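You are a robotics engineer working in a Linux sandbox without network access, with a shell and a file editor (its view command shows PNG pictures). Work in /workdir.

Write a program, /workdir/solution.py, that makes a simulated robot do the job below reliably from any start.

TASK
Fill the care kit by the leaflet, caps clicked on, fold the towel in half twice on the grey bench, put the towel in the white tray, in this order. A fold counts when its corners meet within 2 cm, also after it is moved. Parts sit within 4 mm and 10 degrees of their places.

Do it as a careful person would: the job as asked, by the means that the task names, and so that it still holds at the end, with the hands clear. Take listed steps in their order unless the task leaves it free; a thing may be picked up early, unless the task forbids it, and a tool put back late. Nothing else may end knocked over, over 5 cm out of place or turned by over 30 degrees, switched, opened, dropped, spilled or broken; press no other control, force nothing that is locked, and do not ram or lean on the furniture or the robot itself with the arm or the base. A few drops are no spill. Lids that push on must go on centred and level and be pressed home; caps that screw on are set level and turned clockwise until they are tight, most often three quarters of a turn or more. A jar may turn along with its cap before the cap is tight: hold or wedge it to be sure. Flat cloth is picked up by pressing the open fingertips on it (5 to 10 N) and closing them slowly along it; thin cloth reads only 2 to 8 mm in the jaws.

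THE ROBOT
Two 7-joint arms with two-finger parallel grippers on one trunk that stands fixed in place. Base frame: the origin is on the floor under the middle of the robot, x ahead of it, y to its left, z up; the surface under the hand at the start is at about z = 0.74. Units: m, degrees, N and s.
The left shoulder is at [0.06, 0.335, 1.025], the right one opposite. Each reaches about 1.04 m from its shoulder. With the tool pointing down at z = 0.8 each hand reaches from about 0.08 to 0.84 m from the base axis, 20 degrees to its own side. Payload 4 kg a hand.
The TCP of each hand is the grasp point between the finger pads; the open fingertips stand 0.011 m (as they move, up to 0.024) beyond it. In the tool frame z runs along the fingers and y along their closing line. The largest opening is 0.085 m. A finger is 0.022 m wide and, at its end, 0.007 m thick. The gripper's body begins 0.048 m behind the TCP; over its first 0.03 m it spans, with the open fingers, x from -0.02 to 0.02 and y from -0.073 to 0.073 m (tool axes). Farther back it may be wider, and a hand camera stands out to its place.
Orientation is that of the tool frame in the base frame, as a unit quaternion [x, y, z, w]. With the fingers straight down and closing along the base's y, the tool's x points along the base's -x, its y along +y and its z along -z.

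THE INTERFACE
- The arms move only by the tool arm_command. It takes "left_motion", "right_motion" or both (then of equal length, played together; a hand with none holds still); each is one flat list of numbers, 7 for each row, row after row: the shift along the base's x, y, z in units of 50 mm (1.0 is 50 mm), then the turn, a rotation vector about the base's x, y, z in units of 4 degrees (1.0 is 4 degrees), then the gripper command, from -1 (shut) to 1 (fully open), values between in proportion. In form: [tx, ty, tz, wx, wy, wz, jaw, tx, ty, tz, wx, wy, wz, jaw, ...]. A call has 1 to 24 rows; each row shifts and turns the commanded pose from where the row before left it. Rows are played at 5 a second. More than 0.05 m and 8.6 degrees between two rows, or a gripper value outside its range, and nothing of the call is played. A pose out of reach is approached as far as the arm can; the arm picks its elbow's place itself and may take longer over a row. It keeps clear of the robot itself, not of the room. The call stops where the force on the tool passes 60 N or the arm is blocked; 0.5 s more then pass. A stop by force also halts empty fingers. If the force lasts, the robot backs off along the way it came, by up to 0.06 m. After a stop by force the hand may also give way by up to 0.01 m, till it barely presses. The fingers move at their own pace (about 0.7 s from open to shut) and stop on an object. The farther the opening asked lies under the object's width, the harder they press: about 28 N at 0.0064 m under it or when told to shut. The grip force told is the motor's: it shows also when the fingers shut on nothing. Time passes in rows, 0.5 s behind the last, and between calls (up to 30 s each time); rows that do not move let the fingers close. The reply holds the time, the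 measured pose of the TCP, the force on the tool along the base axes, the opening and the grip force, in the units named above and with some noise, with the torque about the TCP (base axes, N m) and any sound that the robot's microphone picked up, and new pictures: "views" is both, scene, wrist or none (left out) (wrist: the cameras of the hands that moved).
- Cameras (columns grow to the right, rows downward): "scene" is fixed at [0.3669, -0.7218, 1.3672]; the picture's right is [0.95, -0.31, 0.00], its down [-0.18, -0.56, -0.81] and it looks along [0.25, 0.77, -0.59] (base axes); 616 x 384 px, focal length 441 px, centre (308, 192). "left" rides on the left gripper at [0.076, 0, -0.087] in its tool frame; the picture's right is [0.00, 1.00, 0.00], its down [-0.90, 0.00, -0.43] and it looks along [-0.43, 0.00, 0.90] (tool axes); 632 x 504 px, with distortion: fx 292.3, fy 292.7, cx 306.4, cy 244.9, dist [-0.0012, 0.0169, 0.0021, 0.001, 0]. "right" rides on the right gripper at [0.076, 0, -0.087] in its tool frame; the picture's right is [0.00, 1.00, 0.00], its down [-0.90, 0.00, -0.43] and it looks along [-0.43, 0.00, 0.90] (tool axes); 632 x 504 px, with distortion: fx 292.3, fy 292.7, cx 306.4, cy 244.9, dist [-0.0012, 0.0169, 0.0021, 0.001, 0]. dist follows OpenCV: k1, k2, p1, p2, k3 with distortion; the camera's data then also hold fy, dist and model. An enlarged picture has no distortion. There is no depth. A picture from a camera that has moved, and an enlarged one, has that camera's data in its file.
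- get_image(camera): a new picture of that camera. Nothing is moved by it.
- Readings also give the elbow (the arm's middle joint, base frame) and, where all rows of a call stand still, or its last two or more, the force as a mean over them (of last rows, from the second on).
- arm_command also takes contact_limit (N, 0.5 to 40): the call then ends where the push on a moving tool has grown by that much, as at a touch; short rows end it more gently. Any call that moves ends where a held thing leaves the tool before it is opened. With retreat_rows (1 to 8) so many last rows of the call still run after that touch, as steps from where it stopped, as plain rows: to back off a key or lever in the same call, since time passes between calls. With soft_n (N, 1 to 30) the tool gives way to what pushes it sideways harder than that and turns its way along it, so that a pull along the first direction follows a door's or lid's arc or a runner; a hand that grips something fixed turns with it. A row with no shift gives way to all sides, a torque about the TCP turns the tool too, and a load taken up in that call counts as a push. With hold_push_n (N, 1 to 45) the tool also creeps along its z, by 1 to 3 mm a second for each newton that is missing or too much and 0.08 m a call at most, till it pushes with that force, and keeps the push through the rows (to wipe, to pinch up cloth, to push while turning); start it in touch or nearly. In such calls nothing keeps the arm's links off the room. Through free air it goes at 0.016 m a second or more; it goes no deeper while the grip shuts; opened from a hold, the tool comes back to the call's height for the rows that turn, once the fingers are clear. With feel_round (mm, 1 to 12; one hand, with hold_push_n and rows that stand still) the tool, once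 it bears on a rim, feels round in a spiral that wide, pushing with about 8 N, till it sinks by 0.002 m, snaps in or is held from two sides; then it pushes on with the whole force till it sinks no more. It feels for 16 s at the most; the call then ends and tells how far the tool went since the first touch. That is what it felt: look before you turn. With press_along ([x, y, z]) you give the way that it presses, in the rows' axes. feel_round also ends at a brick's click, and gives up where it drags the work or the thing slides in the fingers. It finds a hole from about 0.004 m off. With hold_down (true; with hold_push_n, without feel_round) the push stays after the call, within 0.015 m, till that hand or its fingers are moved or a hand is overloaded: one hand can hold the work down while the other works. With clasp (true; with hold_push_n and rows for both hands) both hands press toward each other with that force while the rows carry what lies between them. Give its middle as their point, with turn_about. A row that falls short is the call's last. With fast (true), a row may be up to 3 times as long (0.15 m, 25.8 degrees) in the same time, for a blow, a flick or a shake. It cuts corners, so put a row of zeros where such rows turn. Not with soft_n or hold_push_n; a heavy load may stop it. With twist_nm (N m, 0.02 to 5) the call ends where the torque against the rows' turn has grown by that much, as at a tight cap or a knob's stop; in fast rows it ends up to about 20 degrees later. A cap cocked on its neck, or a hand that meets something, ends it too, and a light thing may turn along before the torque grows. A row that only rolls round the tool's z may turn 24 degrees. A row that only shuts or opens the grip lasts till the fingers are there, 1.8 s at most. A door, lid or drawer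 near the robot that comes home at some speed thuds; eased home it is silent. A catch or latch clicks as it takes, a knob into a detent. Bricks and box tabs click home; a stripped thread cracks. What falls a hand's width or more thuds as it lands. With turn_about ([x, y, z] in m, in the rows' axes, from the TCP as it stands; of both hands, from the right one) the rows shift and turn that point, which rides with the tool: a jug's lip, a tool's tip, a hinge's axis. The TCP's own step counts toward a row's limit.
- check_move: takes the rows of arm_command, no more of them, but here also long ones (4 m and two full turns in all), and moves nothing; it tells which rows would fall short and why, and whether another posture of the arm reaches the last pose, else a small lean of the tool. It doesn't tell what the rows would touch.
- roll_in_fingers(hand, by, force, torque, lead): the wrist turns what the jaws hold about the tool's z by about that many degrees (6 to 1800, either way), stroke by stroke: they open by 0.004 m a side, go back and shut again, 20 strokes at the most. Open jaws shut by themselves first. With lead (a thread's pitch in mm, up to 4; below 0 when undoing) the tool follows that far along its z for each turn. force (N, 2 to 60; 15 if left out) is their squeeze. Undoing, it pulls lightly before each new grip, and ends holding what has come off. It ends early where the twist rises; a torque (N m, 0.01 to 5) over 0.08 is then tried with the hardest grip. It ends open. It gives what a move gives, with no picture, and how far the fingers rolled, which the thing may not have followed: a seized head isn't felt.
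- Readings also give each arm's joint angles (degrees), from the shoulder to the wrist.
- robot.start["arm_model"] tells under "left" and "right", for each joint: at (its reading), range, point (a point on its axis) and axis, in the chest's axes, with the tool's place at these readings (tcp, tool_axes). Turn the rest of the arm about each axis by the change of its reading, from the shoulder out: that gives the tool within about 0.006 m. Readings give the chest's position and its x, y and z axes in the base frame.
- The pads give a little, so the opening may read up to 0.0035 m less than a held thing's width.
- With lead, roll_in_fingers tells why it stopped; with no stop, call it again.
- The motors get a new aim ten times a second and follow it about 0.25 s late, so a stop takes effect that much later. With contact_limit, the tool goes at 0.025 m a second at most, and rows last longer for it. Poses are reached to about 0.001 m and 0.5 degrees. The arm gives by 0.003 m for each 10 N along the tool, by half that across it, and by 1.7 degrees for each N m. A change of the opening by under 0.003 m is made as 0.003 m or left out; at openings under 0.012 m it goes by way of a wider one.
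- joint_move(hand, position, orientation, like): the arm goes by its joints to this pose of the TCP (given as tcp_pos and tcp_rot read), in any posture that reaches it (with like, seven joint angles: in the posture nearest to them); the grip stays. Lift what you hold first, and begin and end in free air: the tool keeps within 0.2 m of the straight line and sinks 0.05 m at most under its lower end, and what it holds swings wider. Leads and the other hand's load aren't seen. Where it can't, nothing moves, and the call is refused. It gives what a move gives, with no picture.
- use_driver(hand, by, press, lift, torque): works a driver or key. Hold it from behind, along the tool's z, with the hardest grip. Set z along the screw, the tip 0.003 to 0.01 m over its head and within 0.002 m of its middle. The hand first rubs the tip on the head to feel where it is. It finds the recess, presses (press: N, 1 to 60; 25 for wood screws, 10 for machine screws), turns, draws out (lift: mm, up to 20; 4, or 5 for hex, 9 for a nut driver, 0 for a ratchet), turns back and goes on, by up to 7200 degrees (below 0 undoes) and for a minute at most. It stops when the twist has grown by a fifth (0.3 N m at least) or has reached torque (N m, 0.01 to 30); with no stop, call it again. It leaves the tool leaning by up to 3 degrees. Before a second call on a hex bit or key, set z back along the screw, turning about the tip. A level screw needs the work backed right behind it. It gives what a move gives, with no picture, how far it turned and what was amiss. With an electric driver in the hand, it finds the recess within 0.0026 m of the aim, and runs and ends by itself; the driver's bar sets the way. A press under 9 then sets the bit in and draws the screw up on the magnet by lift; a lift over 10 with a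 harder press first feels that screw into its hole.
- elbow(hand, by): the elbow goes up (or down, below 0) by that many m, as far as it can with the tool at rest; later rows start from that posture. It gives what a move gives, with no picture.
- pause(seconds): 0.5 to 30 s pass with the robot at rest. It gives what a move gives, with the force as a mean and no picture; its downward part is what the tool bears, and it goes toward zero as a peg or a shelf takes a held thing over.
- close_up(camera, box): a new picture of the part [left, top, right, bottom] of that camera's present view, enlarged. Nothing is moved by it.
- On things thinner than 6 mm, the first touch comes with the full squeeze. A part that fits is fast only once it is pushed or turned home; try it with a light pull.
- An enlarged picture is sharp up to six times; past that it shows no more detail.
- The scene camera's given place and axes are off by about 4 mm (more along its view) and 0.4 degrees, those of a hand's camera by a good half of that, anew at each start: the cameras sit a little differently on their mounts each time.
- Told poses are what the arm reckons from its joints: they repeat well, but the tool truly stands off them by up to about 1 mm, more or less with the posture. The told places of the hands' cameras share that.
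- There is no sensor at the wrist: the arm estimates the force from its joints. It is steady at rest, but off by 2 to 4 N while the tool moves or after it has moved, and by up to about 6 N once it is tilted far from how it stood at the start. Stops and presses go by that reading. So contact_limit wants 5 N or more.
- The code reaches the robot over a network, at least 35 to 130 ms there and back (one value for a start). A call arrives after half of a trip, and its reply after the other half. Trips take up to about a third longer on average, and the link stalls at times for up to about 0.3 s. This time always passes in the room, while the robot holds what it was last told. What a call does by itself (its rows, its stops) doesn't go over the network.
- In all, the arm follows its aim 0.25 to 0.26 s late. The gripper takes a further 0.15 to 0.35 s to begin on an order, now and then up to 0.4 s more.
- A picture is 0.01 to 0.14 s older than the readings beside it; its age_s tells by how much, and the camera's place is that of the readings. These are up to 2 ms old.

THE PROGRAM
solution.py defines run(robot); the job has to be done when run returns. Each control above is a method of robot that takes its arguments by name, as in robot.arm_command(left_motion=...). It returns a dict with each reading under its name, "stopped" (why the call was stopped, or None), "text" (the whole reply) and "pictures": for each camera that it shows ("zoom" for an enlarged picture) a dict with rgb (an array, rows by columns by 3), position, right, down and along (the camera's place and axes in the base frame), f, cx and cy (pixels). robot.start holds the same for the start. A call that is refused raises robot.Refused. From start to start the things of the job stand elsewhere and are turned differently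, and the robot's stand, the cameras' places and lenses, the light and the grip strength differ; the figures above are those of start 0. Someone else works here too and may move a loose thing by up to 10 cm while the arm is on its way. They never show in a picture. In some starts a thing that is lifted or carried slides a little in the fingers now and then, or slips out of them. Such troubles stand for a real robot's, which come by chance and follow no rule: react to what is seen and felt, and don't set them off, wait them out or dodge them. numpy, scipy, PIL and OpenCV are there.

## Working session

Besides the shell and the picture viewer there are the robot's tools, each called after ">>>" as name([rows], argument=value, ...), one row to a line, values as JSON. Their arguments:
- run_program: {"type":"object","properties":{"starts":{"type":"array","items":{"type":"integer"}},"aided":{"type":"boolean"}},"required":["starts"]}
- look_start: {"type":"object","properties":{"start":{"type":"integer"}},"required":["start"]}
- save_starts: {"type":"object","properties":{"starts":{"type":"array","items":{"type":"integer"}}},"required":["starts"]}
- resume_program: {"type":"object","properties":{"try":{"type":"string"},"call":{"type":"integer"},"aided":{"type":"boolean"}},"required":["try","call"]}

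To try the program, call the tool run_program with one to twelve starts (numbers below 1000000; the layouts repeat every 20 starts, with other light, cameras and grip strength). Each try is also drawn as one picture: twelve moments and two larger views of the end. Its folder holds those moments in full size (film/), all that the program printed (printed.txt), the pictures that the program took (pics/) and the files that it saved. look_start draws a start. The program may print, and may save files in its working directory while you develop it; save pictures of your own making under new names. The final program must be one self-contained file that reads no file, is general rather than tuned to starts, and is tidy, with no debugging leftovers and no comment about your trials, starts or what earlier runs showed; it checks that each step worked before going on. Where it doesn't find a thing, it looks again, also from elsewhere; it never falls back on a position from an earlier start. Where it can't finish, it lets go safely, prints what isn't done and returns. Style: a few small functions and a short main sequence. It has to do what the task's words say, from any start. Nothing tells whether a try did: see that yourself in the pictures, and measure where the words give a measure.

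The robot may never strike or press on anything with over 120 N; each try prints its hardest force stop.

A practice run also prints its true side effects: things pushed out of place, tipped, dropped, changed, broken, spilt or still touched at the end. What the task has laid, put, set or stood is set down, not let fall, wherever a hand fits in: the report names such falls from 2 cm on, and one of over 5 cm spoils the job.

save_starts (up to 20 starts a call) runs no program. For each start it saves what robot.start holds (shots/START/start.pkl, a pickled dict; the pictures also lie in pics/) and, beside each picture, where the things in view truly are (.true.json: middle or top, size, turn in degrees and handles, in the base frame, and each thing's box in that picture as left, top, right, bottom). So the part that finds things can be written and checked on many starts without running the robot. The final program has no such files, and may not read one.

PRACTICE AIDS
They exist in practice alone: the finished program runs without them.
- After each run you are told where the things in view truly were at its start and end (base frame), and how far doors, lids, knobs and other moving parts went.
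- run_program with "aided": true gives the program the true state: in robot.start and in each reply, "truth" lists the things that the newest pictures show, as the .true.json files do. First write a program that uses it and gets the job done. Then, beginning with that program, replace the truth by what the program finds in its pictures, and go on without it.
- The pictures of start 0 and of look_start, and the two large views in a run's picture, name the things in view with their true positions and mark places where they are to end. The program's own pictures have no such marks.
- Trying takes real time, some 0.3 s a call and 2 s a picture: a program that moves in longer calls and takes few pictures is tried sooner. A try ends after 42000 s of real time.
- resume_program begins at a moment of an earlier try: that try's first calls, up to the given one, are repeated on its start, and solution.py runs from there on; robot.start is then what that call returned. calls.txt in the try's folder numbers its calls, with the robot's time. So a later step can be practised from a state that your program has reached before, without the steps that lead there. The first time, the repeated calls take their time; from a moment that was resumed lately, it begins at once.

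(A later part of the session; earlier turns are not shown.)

```bash
cd /workdir && cat src/c_towel.py src/e_main.py; cat exp_towel22.py
```

```text
# ---------------------------------------------------------------- the towel

TOWEL_SIDE = 0.297
PLY = 0.0012
PRESS = 9.0
BITE = 0.044
TILT, FLAT = 45.0, 72.0
AHEAD, DEPTH = 0.024, 0.022
FLAPS = {"clean": 0.07, "creased": 0.082, "missed": 0.092}
CLEAR_OF_EDGE = ((0.05, 0.09, 40), (0.065, 0.03, FLAT), (0.055, -0.04, 90))
WEDGE = ((0.004, -0.04, 100), (0.004, -0.024, 100), (0.011, -0.014, 100), (0.011, -0.006, 100), (0.003, 0.0, 100), (0.003, 0.001, FLAT))
SHORT_WEDGE = ((0.004, -0.04, 100), (0.004, -0.016, 100), (0.006, -0.008, 100), (0.003, 0.0, 100), (0.003, 0.009, 80), (-0.007, 0.009, FLAT))
PEEL = ((0.04, 0.03, 40), (0.12, 0.04, 0), (0.25, 0.042, -35), (0.63, 0.042, -40),
        (0.8, 0.038, -40), (0.95, 0.03, -40), (1.0, 0.018, -40), (1.0, 0.014, -40))
LIFT = ((0.0, 0.02, FLAT, 0), (0.1, 0.08, 45, 0), (0.35, 0.17, 12, 15), (0.6, 0.23, -4, 50), (1.0, 0.25, -10, 90))
LAY = ((1.0, 1.8, 1.0), (1.0, 1.0, 1.0), (0.7, 0.8, 0.85), (0.4, 0.58, 0.55), (0.15, 0.3, 0.2), (0.0, 0.0, 0.0))
SWERVE = {0: -4.0, 90: 4.0, -90: -2.0}
LAY_TILTS = ((48, 45), (45, 37), (43, 29), (41, 21), (42, 45), (36, 42))
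OUT_OF_TRAY = (0.045, 0.01, 9.0)
CREEP = (0.002, 0.01)
STROKE_FROM = {"right": (0.1, 0.028), "left": (0.055, 0.06)}
STACK_GRIP = (0.015, 0.032)
THICKNESS = {1: (0.0011, 0.0025), 2: (0.0021, 0.006), 4: (0.0034, 0.008)}
X, Y = np.eye(2)

# How the left hand takes so many layers over the bench's left edge: how far from their corner,
# with what overhang in each try, and with the towel at what angle.
EdgeGrip = collections.namedtuple("EdgeGrip", "layers ahead overhangs angle")
CLEAN = EdgeGrip(1, 0.031, (0.027, 0.017, 0.027), 0.0)
CREASED = EdgeGrip(1, 0.03, (0.017, 0.027, 0.014), 0.0)
STRIP = EdgeGrip(2, 0.058, (0.027, 0.031, 0.035), 0.0)
SQUARE = EdgeGrip(4, 0.049, (0.031, 0.031, 0.031), -8.0)


class Spoilt(Exception):
    """The towel is not held or does not lie as it should."""


def bench_edges(corner, camera):
    """The bench's front and left edges, from the corner where they meet; from outside, its side would confuse."""
    x, y = to_frame(corner, camera)
    run = np.linspace(0.01, 0.4, 60)
    return [(0, -s, BENCH_Z, 1, 0) for s in run[:60 if x > 0 else 1]] + [(s, 0, BENCH_Z, 0, -1) for s in run[:60 if y < 0 else 1]]


def find_bench(picture):
    """The bench's front left corner as a frame, or None."""
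    plan = Plan((0.4, 0.3), 0.45, 0.004, BENCH_Z)
    red, _, blue = np.moveaxis(plan.draw(picture, balanced(picture), 1e-3), -1, 0)
    grey = np.clip((blue - 0.45) / 0.25, 0, 1) * np.clip((1.15 - red / blue) / 0.1, 0, 1)
    clear = ndimage.minimum_filter(in_view(picture, project(picture, plan.points)), 7)
    front, left = [clear * sign * ndimage.gaussian_filter(grey, 1.0, order=order) for sign, order in ((1, (1, 0)), (-1, (0, 1)))]
    strength = np.minimum(ndimage.uniform_filter1d(front, 31, axis=1, origin=15), ndimage.uniform_filter1d(left, 31, axis=0, origin=-15))
    return np.r_[plan.place(np.unravel_index(strength.argmax(), strength.shape)), 0.0] if strength.max() > 0.15 else None


def warmth(picture, white=None):
    rgb = balanced(picture, white)
    return np.log(rgb[..., 0] / rgb[..., 2])


def sight_ends(picture):
    """Where the lines of sight of an enlarged picture meet the level of the bench."""
    v, u = np.indices(picture["rgb"].shape[:2])[..., None] + 0.5
    sight = picture["f"] * picture["along"] + (u - picture["cx"]) * picture["right"] + (v - picture["cy"]) * picture["down"]
    return picture["position"] + sight * (BENCH_Z - picture["position"][2]) / np.minimum(sight[..., 2:], -1.0)


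def lowest_point(picture, mask, place, reach):
    """The lowest pixel of a picture's mask within reach of a place, or None."""
    scale = picture["f"] / np.linalg.norm(place - picture["position"])
    labels = ndimage.label(mask, np.ones((3, 3)))[0]
    pixels = np.argwhere((labels > 0) & (np.bincount(labels.ravel())[labels] > 300))[:, ::-1] + 0.5
    pixels = pixels[np.linalg.norm(pixels - project(picture, place), axis=1) < reach * scale]
    if not len(pixels):
        return None
    return pixels[pixels[:, 1] > pixels[:, 1].max() - 0.001 * scale].mean(axis=0) + [0.0, 0.001 * scale]


def outline(plan, mask):
    """The outline of the largest patch, counter-clockwise, one point a millimetre, and its area."""
    contours, _ = cv2.findContours((mask > 0.5).astype(np.uint8), cv2.RETR_EXTERNAL, cv2.CHAIN_APPROX_NONE)
    if not contours:
        return None, 0.0
    points = plan.place(max(contours, key=cv2.contourArea)[:, 0, ::-1])
    area = 0.5 * np.sum(points[:, 0] * np.roll(points[:, 1], -1) - points[:, 1] * np.roll(points[:, 0], -1))
    points = ndimage.gaussian_filter1d(points[::1 if area > 0 else -1], 1.5, axis=0, mode="wrap")
    points = np.vstack([points, points[:1]])
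    run = np.r_[0, np.cumsum(np.linalg.norm(np.diff(points, axis=0), axis=1))]
    even = np.arange(0, max(run[-1], 0.002), 0.001)
    return np.stack([np.interp(even, run, points[:, k]) for k in (0, 1)], axis=1), abs(area)


def line_through(points):
    """A point and the direction of the best line, and the points' scatter about it."""
    middle = points.mean(axis=0)
    direction = np.linalg.svd(points - middle, full_matrices=False)[2][0]
    direction *= np.sign(direction @ (points[-1] - points[0])) or 1.0
    return middle, direction, np.std((points - middle) @ across(direction))


def crossing(p, u, q, v):
    return p + u * ((q - p) @ across(v)) / (u @ across(v))


class Tip:
    """A convex bend of the outline, with how much it looks like a corner of the towel."""

    def __init__(self, points, index):
        self.index = index
        before = line_through(stretch_of(points, index - 45, 40))
        after = line_through(stretch_of(points, index + 6, 40))
        self.angle = 180.0 - wrap(bearing(after[1]) - bearing(before[1]))
        self.inward = unit(across(before[1]) + across(after[1]))
        self.place = points[index]
        self.quality = 0.0
        if 50 < self.angle < 135:
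            apex = crossing(*before[:2], *after[:2])
            gap = np.linalg.norm(apex - points[index])
            self.quality = np.exp(-0.5 * (((self.angle - 90) / 14) ** 2 + (max(gap - 0.003, 0) / 0.004) ** 2
                                          + (max(before[2], after[2]) / 0.0015) ** 2))
            if gap < 0.006:
                self.place = apex


def tips(points):
    if points is None or len(points) < 100:
        return []
    ahead, behind = np.roll(points, -16, axis=0) - points, points - np.roll(points, 16, axis=0)
    turn = np.degrees(np.arctan2(behind[:, 0] * ahead[:, 1] - behind[:, 1] * ahead[:, 0], (ahead * behind).sum(axis=1)))
    peaks = (turn == ndimage.maximum_filter1d(turn, 31, mode="wrap")) & (turn > 28)
    return [Tip(points, int(i)) for i in np.flatnonzero(peaks)]


def tip_near(points, place, inward, reach):
    """The outermost tip of an outline near a place, or None."""
    found = [t for t in tips(points) if t.inward @ inward > 0.7 and np.linalg.norm(t.place - place) < reach]
    print("   corner", [((t.place * 1000).round().tolist(), round(t.angle), round(float(t.quality), 2)) for t in found])
    return min(found, key=lambda t: t.place @ inward, default=None)


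def stretch_of(points, first, count):
    """So many points of the outline from the first on, backward if the count is negative."""
    return points.take(range(first, first + count, np.sign(count)), axis=0, mode="wrap")


def bulge(points):
    """How far a stretch of the outline strays from its chord."""
    return np.abs((points - points[0]) @ across(unit(points[-1] - points[0]))).max()


def near_corners(points, area):
    """The near left and near right corners, if a whole edge runs between them and the right side edge is straight; else None.
    Between sharp corners the edge may have a pleat; on a towel that lies flat, the corners may be curled."""
    for right, left in itertools.permutations(tips(points), 2):
        run, span = (right.index - left.index) % len(points), np.linalg.norm(left.place - right.place)
        if area > 0.052 and 66 < right.angle < 100 and right.quality > (0.1 if area > 0.075 else 0.3) \
                and abs(bearing(right.inward) - 45) < 30 and bulge(stretch_of(points, right.index, 110)) < 0.008 \
                and 0.272 - 0.07 * min(left.quality, right.quality) < span < 0.31 and run < 325 \
                and 60 < left.angle < 115 and bulge(stretch_of(points, left.index, run)) < 0.03:
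            return [Corner(h, t.place, wrap(bearing(t.inward) + SIDE[h] * 45)) for h, t in zip(HANDS, (left, right))]
    return None


def outermost(points, corner, reach):
    """The point of the outline that lies farthest out at a corner, within reach of it, and how much of the corner is missing there."""
    axes = np.array([corner.point(1, 0), corner.point(0, 1)]) - corner.place
    near = [] if points is None else points[np.linalg.norm(points - corner.place, axis=1) < reach]
    if not len(near):
        raise Spoilt("a corner is not where it should be")
    place = near[(near @ axes.sum(axis=0)).argmin()]
    local = (points - place) @ axes.T
    edges = [local[(np.abs(local[:, k] - 0.055) < 0.025) & (local[:, 1 - k] < 0.02), 1 - k] for k in (0, 1)]
    return place, -0.707 * sum(np.median(edge) for edge in edges if len(edge))


def outer_corner(points, corner):
    """The corner in which the outermost edges of all the layers at a corner would meet."""
    axes = np.array([corner.point(1, 0), corner.point(0, 1)]) - corner.place
    local = (points - corner.place) @ axes.T
    return corner.place + [local[np.abs(local[:, 1 - k]) < reach, k].min() for k, reach in enumerate((0.015, 0.03))] @ axes


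def edge_points(points, first, last):
    """Two points of an edge that runs from one index of the outline to a later one, as tips."""
    ends = [Tip(points, index % len(points)) for index in (first, last)]
    inward = 0.707 * across(unit(points[ends[1].index] - points[ends[0].index]))
    for end in ends:
        end.place, end.inward, end.quality = points[end.index], inward, 0.0
    return ends


def grips(points, found, combed):
    """Pairs of tips to lift the towel by, each with its worth; from the first to the second the towel is on the left.
    A whole edge is best. A corner's edge brings a whole edge out; once the towel is combed, its nearest tip is a corner.
    Edges are taken well away from their corners, which a pinch would crease. A heap is taken by its longest, sharpest lobes."""
    middle, area = points.mean(axis=0), cv2.contourArea(points.astype(np.float32))
    for a in found:
        for b in found:
            run, span = (b.index - a.index) % len(points), np.linalg.norm(b.place - a.place)
            if 0.25 < span < 0.325 and run < 350 and bulge(stretch_of(points, a.index, run)) < 0.025 and area > 0.05 \
                    and max(abs(a.angle - 90), abs(b.angle - 90)) < 28 and max(a.quality, b.quality) > 0.3:
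                yield (3 + a.quality + b.quality - abs(span - TOWEL_SIDE) / 0.04, *edge_points(points, a.index + 55, b.index - 55))
            elif 0.08 < span and run < len(points) / 2:
                lobes = sum(min(np.linalg.norm(t.place - middle), 0.13) - max(t.angle, 45) / 1000 for t in (a, b))
                yield 10 * lobes - 5 * span - 0.6, a, b
        trailing = combed and a.angle < 115 and a.place[0] < points[:, 0].min() + 0.005
        for way in (1, -1) * int(trailing or a.quality > 0.35):
            arm = next((n for n in range(60, 260, 5) if bulge(stretch_of(points, a.index, way * n)) > 0.004 + 3e-5 * n), 260)
            if arm > 125 or trailing:
                far = np.clip(arm - 15, 130, 230)
                ends = edge_points(points, *sorted(a.index + way * n for n in (min(far - 95, 55), far)))
                yield (1 + 0.5 * max(a.quality, trailing) + arm / 400 + 0.15 * (ends[way > 0].place[1] > a.place[1]), *ends)


def ranked(points, found, combed, creased):
    """The grips with their worth, the best first. The near edge, which was combed last, is the likeliest to be clean.
    The creased side of the towel should not come to the left hand."""
    options = []
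    for worth, a, b in grips(points, found, combed):
        for grip in (Grip(a, b, 1.0), Grip(b, a, -1.0)):
            _, angle, _, inward = grip.line()
            bonus = 0.3 * inward[0] * (worth > 1) - 0.3 * max(creased @ heading(angle), 0.0) - 0.02 * abs(angle - 90) / 90
            options += [(worth + bonus, grip)] * int(abs(angle - 90) < 115)
    return sorted(options, key=lambda option: -option[0])


def quad(points):
    """The outline's outermost points toward its four corners: near left, near right, far left, far right."""
    turn = cv2.minAreaRect((points * 1000).astype(np.float32))[2]
    ahead = heading((turn + 45) % 90 - 45)
    return np.array([points[np.argmax(points @ (x * ahead + y * across(ahead)))] for x in (-1, 1) for y in (1, -1)])


def neat(points, area, length):
    """Whether an outline is that of the towel folded to half its side by this length, with nothing standing out."""
    sides = np.sort(cv2.minAreaRect((points * 1000).astype(np.float32))[1]) / 1000 if area > 0.01 else np.zeros(2)
    print("   neat", (sides * 1000).round().tolist(), round(area, 4), round(area / max(sides.prod(), 1e-6), 3))
    return (np.abs(sides - [TOWEL_SIDE / 2, length] - 0.008) < 0.022).all() and area > 0.82 * sides.prod()


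def touch_pose(xy, up, yaw, lean, opening):
    """The pose with the lowest edge of the fingertips up above the bench at xy."""
    p = pose(at_height(xy, BENCH_Z + up), yaw, lean, opening)
    return changed(p, 0.009 * np.sin(np.radians(np.linalg.norm(lean))) * UP - finger_length(opening) * rotation(p).apply(UP))


def level_pose(hand, xy, up, yaw, opening=0.0, lean=(0.0, 0.0)):
    """The touch pose, leant further as the arm's reach needs; open fingertips stay level."""
    away = unit(xy - SHOULDER[hand][:2])
    p = within_reach(hand, touch_pose(xy, up, yaw, lean, opening), heading(yaw) * np.sign(heading(yaw) @ away) if opening else away)
    return touch_pose(xy, up, yaw, p[4:6], opening)


def pad_pose(corner, layers):
    """The left hand with its open fingertips just inside a near left corner of so many layers: one behind the other,
    or, to turn the folded towel, on both sides of its diagonal."""
    if layers == 4:
        return level_pose("left", corner.point(0.068, 0.074), layers * PLY, 135 + corner.angle, OPEN)
    p = touch_pose(corner.point(0.06, 0.047), layers * PLY, 270 + corner.angle, (0.0, 0.0), OPEN)
    return within_reach("left", p, heading(corner.angle))


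def opened(p, opening, side=0.0):
    """The pose with another opening in which that fingertip keeps its place."""
    new = changed(p, opening=opening)
    return changed(new, fingertip(p, side) - fingertip(new, side))


def face_pose(hand, xy, up, angle, opening=0.0, tilt=TILT, roll=0.0, back=0.0):
    """The hand at its own side of the towel, whose side edges run at angle, with the fingers leant inward
    by tilt and backward by back. The end of the lower pad is up above the bench at xy."""
    p = pose(UP, 180 + angle + SIDE[hand] * roll, tilt * heading(angle - SIDE[hand] * 90) - back * heading(angle), opening)
    return changed(p, at_height(xy, BENCH_Z + up) - fingertip(p, -SIDE[hand]))


def eased(hand, poses_of):
    """The poses that poses_of gives for the least backward lean at which the arm is at ease in them all."""
    options = map(poses_of, sorted(range(-20, 40), key=abs))
    return next((poses for poses in options if all(at_ease(hand, p) for p in poses)), poses_of(0))


def easy_face_pose(hand, xy, up, angle, tilt=TILT, roll=0.0, back=0.0):
    return eased(hand, lambda more: [face_pose(hand, xy, up, angle, 0.0, tilt, roll, back + more)])[0]


class Corner:
    """A near corner of the towel on a hand's side."""

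    def __init__(self, hand, place, angle):
        self.hand, self.place, self.angle = hand, place, angle

    def point(self, ahead, inward):
        return self.place + ahead * heading(self.angle) + inward * heading(self.angle - SIDE[self.hand] * 90)


class Grip:
    """A tip for each hand. The towel lies to the right of the line from the right hand to the left one, if the way is 1."""
    inset = {"left": 0.026, "right": 0.026}

    def __init__(self, left, right, way):
        self.ends, self.way = {"left": left, "right": right}, way

    def line(self):
        """Centre, angle and span of two pinches just inside the tips, and the direction into the towel."""
        left, right = [t.place + self.inset[h] * t.inward for h, t in self.ends.items()]
        return (left + right) / 2, 90 + wrap(bearing(left - right) - 90), np.linalg.norm(left - right), -self.way * across(unit(left - right))


# ---------------------------------------------------------------- the job

def fold_and_stow(towel, kit, undone):
    """Fold the towel twice and lay it in the tray. What goes wrong is put down and begun anew."""
    towel.survey_bench()
    for _ in range(4):
        undone[:] = STEPS[1:]
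        try:
            towel.first_fold(towel.draw_out())
            corners = towel.check_folded(towel.second_fold())
            towel.pat(corners)
            undone.pop(0)
            tray = kit.locate_tray()
            towel.hand_over(towel.pick_folded(corners))
            towel.lay_in(tray)
            towel.check_stowed(tray)
            return undone.clear()
        except Spoilt as trouble:
            print("Beginning anew:", trouble)
            towel.put_down()
    raise Failed("the towel went wrong again and again")


def run(robot):
    arms = Arms(robot)
    kit, towel, undone = Kit(arms), Towel(arms), list(STEPS)
    try:
        kit.fill()
        undone.pop(0)
        fold_and_stow(towel, kit, undone)
    except (Failed, robot.Refused) as why:
        print(f"Not done: {', '.join(undone)} ({why}).")
        (kit if STEPS[0] in undone else towel).put_down()
import sys; sys.path.insert(0,'/workdir')
import os, sol, dev, json, pickle, glob, copy
from sol import *
dev.install(sol)
CFG={}
def corners(self):
    t=dev.truth(self.arms.reply,'towel') or dev.PICS.get('truth')
    return np.array(t['own_corners'])
def nearest(self,p):
    c=corners(self); return c[np.linalg.norm(c-p,axis=1).argmin()]
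def in_tool(p,c): return rotation(p).inv().apply(c-fingertip(p))
mm=lambda v:(np.asarray(v)*1000).round().astype(int).tolist()
# tag: (hand whose fingertips the scene camera enlarges or 'c' for the corners, hand cameras to take)
SHOTS={'smooth':('s',[]),'FOLD1':(None,[]),'FOLD2':(None,[]),'look':(None,[]),'END':(None,[]),
       'find':(None,[])}
def note(self,tag,value=None):
    arms=self.arms; c=corners(self); arms.mount['scene']=np.zeros(6); CFG['towel']=self
    if tag=='tip': return dev.log('   tip err',mm(value-nearest(self,value)))
    if tag.endswith(' off'):
        p=arms.pose[tag.split()[0]]; d=np.linalg.norm(c-fingertip(p),axis=1)
        return dev.log('   ',tag,[mm(in_tool(p,k)) for k in c[d<max(0.1,d.min()+1e-6)]],'w',round(arms.width(tag.split()[0])*1000,1))
    if tag=='near':
        b=c[np.argsort(c[:,2])[:2]]; b=b[np.argsort(-b[:,1])]
        return dev.log('   near err',[(mm(value[h][0]-b[k,:2]),'z',mm(b[k,2]-0.74),'gap',mm(value[h][1])) for k,h in enumerate(HANDS)],mm(np.linalg.norm(value['left'][0]-value['right'][0])))
    if tag=='stack':
        return dev.log('   stack err',[mm(value-k[:2]) for k in c[np.argsort(c[:,1])[:2]]])
    dev.note(self,tag); tag=tag.split()[0]
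    if tag=='look':
        CFG.setdefault('t0',arms.reply['t'])
        if arms.reply['t']-CFG['t0']>LIMIT: raise Failed('dev time limit')
    if tag not in SHOTS: return
    who,cams=SHOTS[tag]; pics={h:p for h,p in (arms.reply.get('pictures') or {}).items() if h in HANDS}; zoom={}
    if who=='s': cams=['left']
    elif who:
        point=c.mean(axis=0) if who=='c' else fingertip(arms.pose[who])-0.04*UP
        zoom['scene']=arms.close_up('scene',arms.robot.start['pictures']['scene'],point,0.16)
    if tag in('FOLD2','END'):
        h='left' if tag=='FOLD2' else 'right'; zoom[h]=arms.close_up(h,arms.seen(h),c.mean(axis=0),0.05)
        zoom['scene']=arms.close_up('scene',arms.robot.start['pictures']['scene'],c.mean(axis=0),0.16)
    for h in cams:
        if h not in pics: pics[h]=arms.robot.get_image(camera=h)['pictures'][h]
    n=len(glob.glob('snap_*.pkl'))
    pickle.dump(dict(tag=tag,t=arms.reply['t'],wide={h:remounted(p,arms.mount[h]) for h,p in pics.items()},zoom=zoom,corners=c,pose={h:p.copy() for h,p in arms.pose.items()}),open(f'snap_{n:02d}_{tag}.pkl','wb'))
Towel.note=note
KIT=False
real_survey=Towel.survey_bench
def survey(self):
    CFG['towel']=self; dev.log('KIT done',self.arms.reply['t']); real_survey(self)
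Towel.survey_bench=survey
if not KIT:
    Kit.fill=lambda self:None
    Kit.locate_tray=lambda self:np.array([CFG['towel'].front+0.24,CFG['towel'].left-0.23,0.0])
real_check=Towel.check_stowed
def check(self,tray):
    try: real_check(self,tray)
    finally: dev.log('in tray',mm(to_frame(tray,corners(self))-POCKET))
Towel.check_stowed=check
real_pat,real_press=Towel.pat,Towel.press
def pat(self,c):
    if dev.start_no() in STROKED:
        self.smooth(c,(0.06,0.06),4); self.note('F2after')
    else:
        CFG['pat']=True; real_pat(self,c); self.note('F2after')
def press(self,poses,force):
    r=real_press(self,poses,force)
    if CFG.pop('pat',None): self.note('F2pressed')
    return r
Towel.pat,Towel.press=pat,press
STROKED=(383,386,389,391,393,395); RIDGED=(391,392,394,395)
def run(robot):
    dev.watch(robot,None); dev.count_pics(robot); CFG.clear()
    if dev.start_no() in RIDGED: sol.CREEP=(0.002,0.016); dev.log('RIDGED')
    sol.run(robot)
LIMIT=260
```

```bash
cd /workdir && cat t66.py; python3 t66.py 2>&1 | tail -40; cat t67.py; cat t55.py; cat t63.py
```

```text
"""first pinch: own corners 1 / 0 in the tool frames when lifted, against the later curl"""
import sys,glob,json,re,numpy as np,itertools
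f=lambda v:','.join(str(int(round(x))) for x in v)
rows=[]
for r in sys.argv[1:]:
  for d in sorted(glob.glob(f'runs/{r}_start*')):
    L=open(d+'/log.txt').read().split('\n')
    C=lambda i:np.array(eval(L[i+1].strip().split(']]')[0]+']]'))
    idx=lambda s,a=0:[i for i,l in enumerate(L) if l.startswith(s) and i>a]
    P=lambda i:[np.array(eval(x))*1000-[0,0,740+24] for x in re.findall(r'\|[lr] (\[[^\]]*\])',L[i])]
    if not idx('lifted') or not idx('pressed'): continue
    p=idx('pressed')[0]; li=idx('lifted',p)
    if not li: continue
    li=li[0]; c=C(li); a,b=P(li); lk=idx('look',li)
    w=re.findall(r' w([\d.]+)',L[li])
    out=f"{int(d[-3:])%20:2d} {d[5:8]} {d[-3:]} w{w[0]},{w[1]} pinch-c1 {f((P(p)[0]-C(p)[1])[:2]):8s} lifted c1 {f(c[1]-a):12s} |{np.linalg.norm(c[1]-a):3.0f} c0 {f(c[0]-b):12s} |{np.linalg.norm(c[0]-b):3.0f} P{len(idx('pressed'))}F{len(idx('held'))}"
    lo=[L[j].split('off')[1].strip() for j in range(len(L)) if 'left off' in L[j]]
    f1=idx('FOLD1')
    if f1 and len(idx('pressed'))==1: k=C(f1[0]); out+=f" F1 {f(k[1]-k[2])}"
    f2=idx('FOLD2')
    if f2 and len(idx('pressed'))==1: k=C(f2[0]); out+=f" F2 {f(k[1]-k[2])}"
    rows.append(out+'  '+(lo[1].replace(' ','') if len(lo)>1 else ''))
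print('\n'.join(sorted(rows)))

"""corner 1 through the second flat pass (relative to the bench's left edge / the seen tip)"""
import sys,glob,json,re,numpy as np,itertools,dev
f=lambda v:','.join(str(int(round(x))) for x in v)
rows=[]
for r in sys.argv[1:]:
  for d in sorted(glob.glob(f'runs/{r}_start*')):
    L=open(d+'/log.txt').read().split('\n')
    C=lambda i:np.array(eval(L[i+1].strip().split(']]')[0]+']]'))
    idx=lambda s,a=0:[i for i,l in enumerate(L) if l.startswith(s) and i>a]
    h=idx('held')
    if len(h)<2 or len([i for i in idx('pressed') if i<h[1]])!=1: continue
    n=int(d[-3:])%20; left=(dev.BENCH[n][1]+0.6425)*1000
    sl=[i for i in idx('slid',h[0]) if i<h[1]]; fi=[i for i in idx('find') if i<sl[0]][-1]
    tip=eval(L[[j for j in range(fi,sl[0]) if L[j].startswith('   corner')][0]][10:])
    t=min(tip,key=lambda t:t[0][0]-t[0][1]); un=idx('under',sl[0])[0]; gr=idx('gripped',un)[0]
    tcp=np.array(eval(re.findall(r'\|l (\[[^\]]*\])',L[gr])[0]))*1000; o=[tcp[0],left,0]
    lo=[L[j].split('off')[1].strip().replace(' ','') for j in range(gr,h[1]) if 'left off' in L[j]]
    ed=[L[j].split()[1:] for j in range(sl[0],un) if L[j].startswith('   edge')]
    f1=idx('FOLD1'); k=C(f1[0]) if f1 else None
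    rows.append(f"{n:2d} {d[5:8]} tip a{t[1]:3d} q{t[2]:.2f} n{len(tip)} c1-tip {f(C(fi)[1]-[*t[0],0]):10s} slid {f(C(sl[0])[1]-o):12s} under {f(C(un)[1]-o):12s} grip {f(C(gr)[1]-o):12s} {lo[0]:18s} seen {ed[0][2]} {len(sl)} F1 {f(k[1]-k[2]) if f1 else ''}")
print('\n'.join(sorted(rows)))
"""corner offsets from the bottom corner: after fold 2, and in the tray (in the lay frame)"""
import sys,glob,re,numpy as np,itertools
A=[];B=[]
for r in sys.argv[1:]:
  for d in sorted(glob.glob(f'runs/{r}_start*')):
    L=open(d+'/log.txt').read().split('\n')
    C=lambda i:np.array(eval(L[i+1].strip().split(']]')[0]+']]'))
    f2=[i for i,l in enumerate(L) if l.startswith('FOLD2')]; tr=[l for l in L if l.startswith('in tray')]; en=[i for i,l in enumerate(L) if l.startswith('END')]
    if not f2 or not tr: continue
    e=C(f2[-1]); t=np.array(eval(tr[-1][8:]),float)
    for k in range(4):
        if (t.mean(0)<0).all(): break
        t=t@np.array([[0,1],[-1,0]])
    t=np.c_[t,C(en[-1])[:,2]]
    f=lambda e:str([(e[j]-e[3]).astype(int).tolist() for j in(0,1,2)]).replace(', ',',')
    sl=[i for i,l in enumerate(L) if l.startswith('slid') and i>f2[-1]]; s=C(sl[0]); gr=C([i for i,l in enumerate(L) if l.startswith('gripped')][-1])
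    m=lambda c:round(max(np.linalg.norm(a-b) for a,b in itertools.combinations(c,2)))
    print(d[5:8],d[-3:],'F2',f(e),m(e),'slid',m(s),'grip',m(gr),'END',f(t),m(t),'at',t[3].astype(int).tolist())
"""fold 1 offsets (top - bottom) left and right, against fold 2 and END spread"""
import sys,glob,numpy as np,itertools
m=lambda c:round(max(np.linalg.norm(a-b) for a,b in itertools.combinations(c,2)))
for r in sys.argv[1:]:
  for d in sorted(glob.glob(f'runs/{r}_start*')):
    try: L=open(d+'/log.txt').read().split('\n')
    except: continue
    C=lambda i:np.array(eval(L[i+1].strip().split(']]')[0]+']]'))
    idx=lambda s:[i for i,l in enumerate(L) if l.startswith(s)]
    for i in idx('FOLD1'):
        c=C(i); o=np.argsort(-c[:,1]); out=[]
        la=C([j for j in idx('landed') if j<i][-1]); ar=C([j for j in idx('arc') if j<i][-1])
        for pair in(o[:2],o[2:]):
            b,t=pair[np.argsort(ar[pair,2])]
            out.append(f"{b}{t} land {str((la[t]-la[b])[:2].tolist()):10s} -> {str((c[t]-c[b]).tolist()):14s}")
        f2=[j for j in idx('FOLD2') if j>i]; en=[j for j in idx('END') if j>i]
        print(d[5:8],d[-3:],*out,'F2',m(C(f2[0])) if f2 else '-','END',m(C(en[0])) if en else '-','P',len([j for j in idx('pressed') if j<i]),'F',len([j for j in idx('held') if j<i]))
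```

```bash
cd /workdir && python3 t66.py 070 077 080 082 2>&1 | cut -c1-170; python3 t63.py 080 082 | cut -c1-170;  python3 t55.py 080 082 | cut -c1-170
```

```text
 0 070 320 w3.2,2.9 pinch-c1 -6,19    lifted c1 16,-44,3     | 47 c0 4,8,7        | 11 P1F2 F1 -3,-4,0 F2 -6,0,-2  [[-20,0,-22]]w1.9
 0 077 340 w5.6,7.6 pinch-c1 -1,9     lifted c1 11,-28,-10   | 32 c0 4,31,-25     | 40 P1F2 F1 -4,-6,0 F2 -3,0,-1  [[-24,2,-13]]w2.0
 0 080 380 w3.6,7.1 pinch-c1 -8,16    lifted c1 15,-36,-2    | 39 c0 29,31,-10    | 44 P1F2 F1 3,7,0 F2 5,-11,1  [[-25,1,-22]]w2.0
 1 070 321 w9.7,6.5 pinch-c1 -13,18   lifted c1 17,-40,-2    | 44 c0 0,5,9        | 10 P1F2 F1 3,-7,2 F2 0,6,-3  [[-21,1,-22]]w1.9
 1 077 341 w3.1,4.1 pinch-c1 -14,19   lifted c1 24,-33,-17   | 44 c0 0,-5,3       |  6 P4F2  [[-22,-8,-18]]w2.0
 1 080 381 w2.7,4.0 pinch-c1 -17,15   lifted c1 30,-31,-14   | 45 c0 0,3,9        |  9 P1F4 F1 -3,1,1 F2 -3,1,0  [[-22,1,-24]]w2.0
 2 070 322 w8.0,8.3 pinch-c1 -5,6     lifted c1 21,-22,-7    | 31 c0 1,1,12       | 12 P1F2 F1 -4,-1,2 F2 -5,-4,-2  [[-21,3,-24]]w1.9
 2 077 342 w3.5,3.5 pinch-c1 -3,5     lifted c1 0,-3,-3      |  4 c0 0,3,10       | 10 P1F2 F1 -3,-5,1 F2 -3,0,-1  [[-25,-7,-24]]w2.0
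 3 070 323 w2.9,2.5 pinch-c1 7,11     lifted c1 19,-4,-17    | 26 c0 19,22,-2     | 29 P1F2 F1 6,-7,1 F2 5,11,-2  [[-21,-8,-13]]w2.1
 3 077 343 w2.7,3.9 pinch-c1 8,11     lifted c1 19,-5,-16    | 25 c0 -2,-4,13     | 14 P1F2 F1 11,-7,11 F2 22,18,-5  [[-10,12,-5]]w2.0
 3 082 343 w3.1,4.7 pinch-c1 7,9      lifted c1 20,-2,-17    | 26 c0 -3,-7,12     | 14 P1F2 F1 50,-39,15 F2 23,20,-3  [[10,15,23]]w2.0
 3 082 383 w2.9,3.1 pinch-c1 7,11     lifted c1 19,-6,-15    | 25 c0 1,-3,-10     | 10 P1F2 F1 26,-29,16 F2 22,24,-1  [[5,14,6]]w2.1
 4 070 324 w3.2,2.6 pinch-c1 -29,36   lifted c1 16,-41,8     | 45 c0 -2,33,-6     | 34 P1F2 F1 0,-1,2 F2 0,-3,-2  [[-20,2,-23]]w1.9
 5 070 325 w4.0,3.2 pinch-c1 -11,12   lifted c1 10,-33,1     | 34 c0 0,6,5        |  8 P1F2 F1 -1,-6,2 F2 -6,1,-2  [[-20,2,-23]]w2.0
 5 082 385 w4.0,4.0 pinch-c1 -13,12   lifted c1 21,-24,-12   | 34 c0 1,2,8        |  8 P1F2 F1 0,-4,2 F2 0,-2,-1  [[-24,0,-23]]w1.5
 6 070 326 w4.0,4.0 pinch-c1 -14,21   lifted c1 23,-27,-5    | 36 c0 1,7,-3       |  8 P2F2  [[-21,11,-27]]w1.5
 6 082 386 w3.6,2.4 pinch-c1 -9,24    lifted c1 15,-32,-13   | 38 c0 2,9,1        |  9 P1F2 F1 10,1,1 F2 10,-3,4  [[-19,-12,-20]]w1.6
 7 070 327 w9.3,6.7 pinch-c1 -6,11    lifted c1 19,-27,12    | 35 c0 2,3,13       | 13 P1F2 F1 -6,-2,2 F2 -7,-2,-3  [[-21,2,-24]]w2.0
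 8 070 328 w3.1,8.1 pinch-c1 -24,8    lifted c1 32,-44,-4    | 55 c0 0,-12,8      | 14 P1F2 F1 -1,0,2 F2 -1,-2,-2  [[-23,2,-18]]w2.1
 9 082 389 w3.6,3.2 pinch-c1 -3,20    lifted c1 -3,-35,2     | 35 c0 1,-8,6       | 10 P1F2 F1 -10,-12,-2 F2 -12,13,15  [[-21,-14,-20]]w1.6
10 070 330 w3.6,3.6 pinch-c1 1,7      lifted c1 13,-29,-9    | 33 c0 0,2,7        |  7 P1F2 F1 2,2,1 F2 2,-3,0  [[-24,1,-17]]w2.0
10 080 370 w3.2,2.4 pinch-c1 3,10     lifted c1 10,-13,-14   | 22 c0 9,47,16      | 50 P1F2 F1 4,-11,2 F2 3,4,-2  [[-25,1,-14]]w2.1
11 070 331 w5.1,3.2 pinch-c1 -16,0    lifted c1 0,-4,-4      |  6 c0 0,-4,7       |  8 P1F2 F1 -3,-10,4 F2 -7,8,-1  [[-22,1,-15]]w1.9
11 080 371 w5.7,3.4 pinch-c1 -18,-2   lifted c1 1,-4,-6      |  7 c0 -1,7,5       |  9 P1F2 F1 -2,-6,5 F2 -5,4,-8  [[-20,2,-27]]w1.9
11 082 391 w6.7,3.7 pinch-c1 -17,-1   lifted c1 2,-8,-5      | 10 c0 0,-8,5       |  9 P1F3  [[-20,1,-22]]w1.9
12 077 332 w6.0,6.9 pinch-c1 6,23     lifted c1 4,-36,-2     | 36 c0 0,-3,12      | 12 P1F2 F1 0,2,2 F2 0,-5,-1  [[-24,-7,-23]]w1.5
12 080 372 w3.1,4.1 pinch-c1 5,25     lifted c1 4,-35,-8     | 36 c0 1,-11,-3     | 11 P1F2 F1 5,-4,1 F2 2,1,-2  [[-18,-10,-25]]w1.7
12 082 392 w3.6,6.4 pinch-c1 5,23     lifted c1 -10,-34,-3   | 36 c0 0,-9,7       | 11 P1F2 F1 7,-10,2 F2 -4,7,1  [[-19,-12,-21]]w2.0
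13 077 333 w2.9,6.8 pinch-c1 0,22     lifted c1 7,-26,-7     | 28 c0 2,-2,11      | 11 P1F2 F1 -3,-4,0 F2 -3,1,1  [[-25,-1,-26]]w1.5
13 080 373 w2.8,3.6 pinch-c1 0,21     lifted c1 7,-26,-7     | 28 c0 0,-10,0      | 10 P1F2 F1 4,-7,1 F2 2,3,-3  [[-20,-11,-23]]w1.6
13 082 393 w3.1,3.6 pinch-c1 2,21     lifted c1 8,-26,-7     | 28 c0 0,-11,4      | 12 P1F2 F1 5,-13,1 F2 1,14,0  [[-20,-9,-15]]w2.0
14 077 334 w6.7,3.2 pinch-c1 -12,14   lifted c1 15,-44,-9    | 47 c0 0,0,-13      | 13 P1F2 F1 -7,-9,-1 F2 -10,5,0  [[-23,0,-19]]w1.9
14 080 374 w7.6,2.8 pinch-c1 -10,19   lifted c1 19,-34,-18   | 43 c0 0,4,-2       |  4 P1F2 F1 0,-13,0 F2 -2,9,1  [[-22,0,-21]]w2.0
14 082 394 w3.2,8.3 pinch-c1 -9,20    lifted c1 24,-28,6     | 37 c0 2,-4,10      | 11 P2F3  [[-27,0,-22]]w1.9
15 077 335 w2.7,3.6 pinch-c1 -5,19    lifted c1 11,-13,-23   | 29 c0 0,-11,9      | 14 P1F2 F1 4,-10,3 F2 5,11,-4  [[-19,-10,-15]]w1.5
15 080 375 w3.9,5.2 pinch-c1 -5,17    lifted c1 1,-27,-14    | 30 c0 -1,-2,2      |  3 P4F2  [[-23,-4,-4]]w2.1
15 082 395 w3.6,8.8 pinch-c1 -2,16    lifted c1 6,-21,-4     | 22 c0 -2,-15,-8    | 17 P1F2 F1 3,-10,2 F2 4,0,-2  [[-22,0,-15]]w1.6
16 077 336 w3.5,2.4 pinch-c1 -8,18    lifted c1 6,-32,-7     | 33 c0 31,42,20     | 56 P5F2  [[-24,0,-25]]w1.9
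16 080 376 w3.7,2.8 pinch-c1 -3,23    lifted c1 5,-30,-9     | 32 c0 3,6,9        | 11 P1F2 F1 5,-11,2 F2 -3,7,2  [[-19,-10,-19]]w1.6
16 082 396 w3.9,8.0 pinch-c1 -4,23    lifted c1 3,-29,-8     | 30 c0 3,4,9        | 10 P1F2 F1 8,-8,2 F2 8,3,-3  [[-17,-10,-15]]w2.1
17 077 337 w3.5,2.6 pinch-c1 -2,21    lifted c1 -1,-36,-6    | 37 c0 38,30,22     | 53 P1F2 F1 7,-5,1 F2 1,0,-2  [[-15,-14,-20]]w1.6
17 080 377 w3.6,2.3 pinch-c1 -3,22    lifted c1 4,-30,-9     | 32 c0 39,19,8      | 44 P1F2 F1 5,-5,2 F2 3,0,-2  [[-18,-11,-19]]w2.1
17 082 397 w3.5,4.0 pinch-c1 -6,25    lifted c1 8,-32,-1     | 33 c0 3,2,8        |  9 P1F2 F1 4,-14,1 F2 0,11,0  [[-18,-13,-19]]w1.6
18 077 338 w3.7,4.1 pinch-c1 -5,27    lifted c1 10,-31,-3    | 33 c0 0,8,13       | 15 P1F2 F1 2,-4,2 F2 -2,2,-1  [[-18,-10,-21]]w1.5
18 080 378 w2.9,3.2 pinch-c1 -7,24    lifted c1 7,-30,-15    | 34 c0 0,-2,-7      |  7 P1F2 F1 9,-11,2 F2 9,6,-5  [[-17,-10,-20]]w1.6
19 077 339 w3.6,4.3 pinch-c1 -15,1    lifted c1 17,-21,-4    | 27 c0 0,-3,10      | 10 P1F2 F1 6,0,2 F2 7,-2,1  [[-16,-11,-15]]w2.2
19 080 379 w3.2,7.0 pinch-c1 -14,1    lifted c1 18,-20,7     | 28 c0 0,-12,9      | 15 P1F2 F1 2,2,0 F2 4,-4,1  [[-23,-5,-19]]w1.6
080 370 21 land [7, -15]   -> [4, -11, 2]    30 land [17, 5]    -> [11, -2, 7]    F2 11 END 9 P 1 F 2
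080 371 21 land [8, -11]   -> [-2, -6, 5]    30 land [16, 5]    -> [7, 0, 8]      F2 15 END 12 P 1 F 2
080 372 21 land [6, -5]    -> [5, -4, 1]     30 land [18, 2]    -> [6, -3, 7]     F2 18 END 14 P 1 F 2
080 373 21 land [5, -9]    -> [4, -7, 1]     30 land [10, 12]   -> [0, -2, 8]     F2 16 END 11 P 1 F 2
080 374 21 land [3, -16]   -> [0, -13, 0]    30 land [16, 5]    -> [10, -2, 5]    F2 12 END 14 P 1 F 2
080 375 23 land [7, -18]   -> [3, -15, 2]    10 land [9, -4]    -> [-1, -6, 0]    F2 23 END 12 P 4 F 2
080 376 21 land [8, -11]   -> [5, -11, 2]    30 land [11, 14]   -> [9, 0, 17]     F2 16 END 15 P 1 F 2
080 377 21 land [7, -6]    -> [5, -5, 2]     30 land [9, 7]     -> [-3, 2, 4]     F2 17 END 13 P 1 F 2
080 378 21 land [10, -13]  -> [9, -11, 2]    30 land [23, 3]    -> [12, -7, 1]    F2 20 END 13 P 1 F 2
080 379 21 land [6, -1]    -> [2, 2, 0]      30 land [15, 11]   -> [9, -2, 6]     F2 16 END 9 P 1 F 2
080 380 21 land [11, 5]    -> [3, 7, 0]      30 land [16, 8]    -> [-4, 7, 4]     F2 20 END 21 P 1 F 2
080 381 21 land [1, -1]    -> [-3, 1, 1]     30 land [18, 5]    -> [3, 1, 6]      F2 23 END 15 P 1 F 4
082 343 21 land [46, -33]  -> [50, -39, 15]  30 land [15, 6]    -> [7, -1, 10]    F2 44 END 50 P 1 F 2
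082 383 21 land [30, -34]  -> [26, -29, 16]  30 land [11, 6]    -> [-2, 0, 2]     F2 35 END 38 P 1 F 2
082 385 21 land [4, -10]   -> [0, -4, 2]     30 land [11, 3]    -> [0, -2, 6]     F2 8 END 16 P 1 F 2
082 386 21 land [13, 2]    -> [10, 1, 1]     30 land [24, 4]    -> [12, 0, 13]    F2 14 END 16 P 1 F 2
082 389 21 land [1, -9]    -> [-10, -12, -2] 30 land [5, 6]     -> [9, -9, 13]    F2 28 END 25 P 1 F 2
082 392 21 land [2, -11]   -> [7, -10, 2]    30 land [14, 6]    -> [6, -3, 8]     F2 15 END 22 P 1 F 2
082 393 21 land [8, -12]   -> [5, -13, 1]    30 land [7, 7]     -> [7, -8, 15]    F2 20 END 11 P 1 F 2
082 394 21 land [4, -9]    -> [-5, -8, 0]    30 land [24, 1]    -> [12, -4, 1]    F2 17 END 14 P 2 F 3
082 395 21 land [6, -10]   -> [3, -10, 2]    30 land [17, 4]    -> [7, -1, 12]    F2 14 END 13 P 1 F 2
082 396 21 land [9, -10]   -> [8, -8, 2]     30 land [11, 7]    -> [1, 0, 10]     F2 18 END 11 P 1 F 2
082 397 21 land [7, -14]   -> [4, -14, 1]    30 land [3, 7]     -> [0, -2, 5]     F2 17 END 21 P 1 F 2
080 370 F2 [[8,-4,3],[6,-4,5],[3,-8,7]] 11 slid 31 grip 16 END [[8,-1,3],[7,3,4],[4,2,6]] 9 at [-81, -75, 5]
080 371 F2 [[5,-2,2],[2,-5,2],[7,-9,10]] 15 slid 25 grip 16 END [[1,11,-1],[0,9,1],[-1,11,3]] 11 at [-76, -114, 34]
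080 372 F2 [[-1,-6,0],[10,-5,13],[8,-6,15]] 18 slid 27 grip 20 END [[-6,-3,3],[3,-5,12],[3,1,12]] 13 at [-77, -75, 6]
080 373 F2 [[-4,-4,4],[8,3,12],[6,0,15]] 16 slid 25 grip 21 END [[-6,-4,5],[-2,2,8],[-2,6,8]] 11 at [-74, -81, 5]
080 374 F2 [[9,-3,3],[3,-1,6],[5,-10,5]] 12 slid 34 grip 18 END [[1,-2,3],[-6,10,4],[-6,2,5]] 14 at [-74, -75, 5]
080 375 F2 [[-9,0,-10],[-8,6,-10],[-3,-11,5]] 23 slid 39 grip 35 END [[4,-5,-6],[9,-1,-7],[2,-7,1]] 12 at [-85, -63, 12]
080 376 F2 [[1,-6,6],[6,1,14],[9,-6,12]] 16 slid 27 grip 21 END [[-3,-3,5],[-4,10,10],[3,8,7]] 15 at [-72, -81, 5]
080 377 F2 [[-5,0,1],[7,1,13],[4,1,15]] 17 slid 26 grip 20 END [[-6,0,1],[2,3,11],[0,7,9]] 13 at [-74, -79, 5]
080 378 F2 [[4,-8,1],[12,-1,13],[3,-7,18]] 20 slid 26 grip 24 END [[2,-5,0],[3,3,6],[-1,3,9]] 12 at [-78, -70, 5]
080 379 F2 [[3,-7,2],[6,-11,10],[2,-7,9]] 16 slid 25 grip 24 END [[-1,-1,3],[0,-1,8],[-3,5,8]] 10 at [-79, -78, 5]
080 380 F2 [[-12,7,1],[4,-3,8],[-1,8,7]] 20 slid 23 grip 21 END [[-14,6,-7],[3,4,6],[-2,12,-4]] 21 at [-75, -71, 25]
080 381 F2 [[-2,-4,5],[9,-5,19],[12,-6,19]] 23 slid 25 grip 25 END [[-5,-1,7],[4,-1,14],[4,7,11]] 15 at [-80, -79, 5]
082 343 F2 [[-9,-3,6],[26,23,2],[3,3,5]] 44 slid 46 grip 46 END [[-8,-4,5],[27,31,2],[2,12,5]] 50 at [-81, -84, 1]
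082 383 F2 [[-3,1,1],[20,27,2],[-2,3,3]] 35 slid 36 grip 36 END [[-2,-1,1],[20,30,3],[-7,11,1]] 38 at [-80, -80, 1]
082 385 F2 [[-5,-1,4],[2,-3,6],[2,-1,7]] 8 slid 8 grip 18 END [[-7,-1,5],[-5,8,5],[-7,13,5]] 16 at [-77, -82, 1]
082 386 F2 [[-4,-4,2],[6,0,11],[-4,3,7]] 14 slid 26 grip 24 END [[-11,-1,3],[-4,3,10],[-9,12,6]] 16 at [-83, -86, 1]
082 389 F2 [[-3,-10,9],[5,-9,19],[17,-22,4]] 28 slid 31 grip 30 END [[-3,-13,7],[8,-2,19],[21,-12,5]] 25 at [-81, -66, 1]
082 392 F2 [[4,-10,2],[-3,-1,11],[1,-8,10]] 15 slid 14 grip 16 END [[7,-10,5],[-7,7,8],[-2,4,8]] 22 at [-82, -75, 1]
082 393 F2 [[1,-11,3],[11,0,11],[10,-14,11]] 20 slid 28 grip 21 END [[3,-9,5],[-1,1,9],[5,-3,8]] 11 at [-79, -75, 1]
082 394 F2 [[2,-10,0],[-1,-9,8],[7,-13,9]] 17 slid 15 grip 17 END [[4,-10,1],[0,0,10],[6,0,11]] 14 at [-82, -74, 1]
082 395 F2 [[-7,-3,4],[1,-10,8],[-3,-10,10]] 14 slid 24 grip 30 END [[-6,-1,6],[0,-1,9],[-6,1,11]] 13 at [-76, -75, 1]
082 396 F2 [[-3,-2,4],[12,-7,11],[4,-10,14]] 18 slid 15 grip 19 END [[-3,-2,3],[4,-5,9],[0,0,8]] 11 at [-81, -72, 1]
082 397 F2 [[-9,-3,1],[0,7,12],[0,-4,12]] 17 slid 17 grip 29 END [[-9,-5,1],[-5,13,11],[-2,5,10]] 21 at [-78, -80, 1]
```

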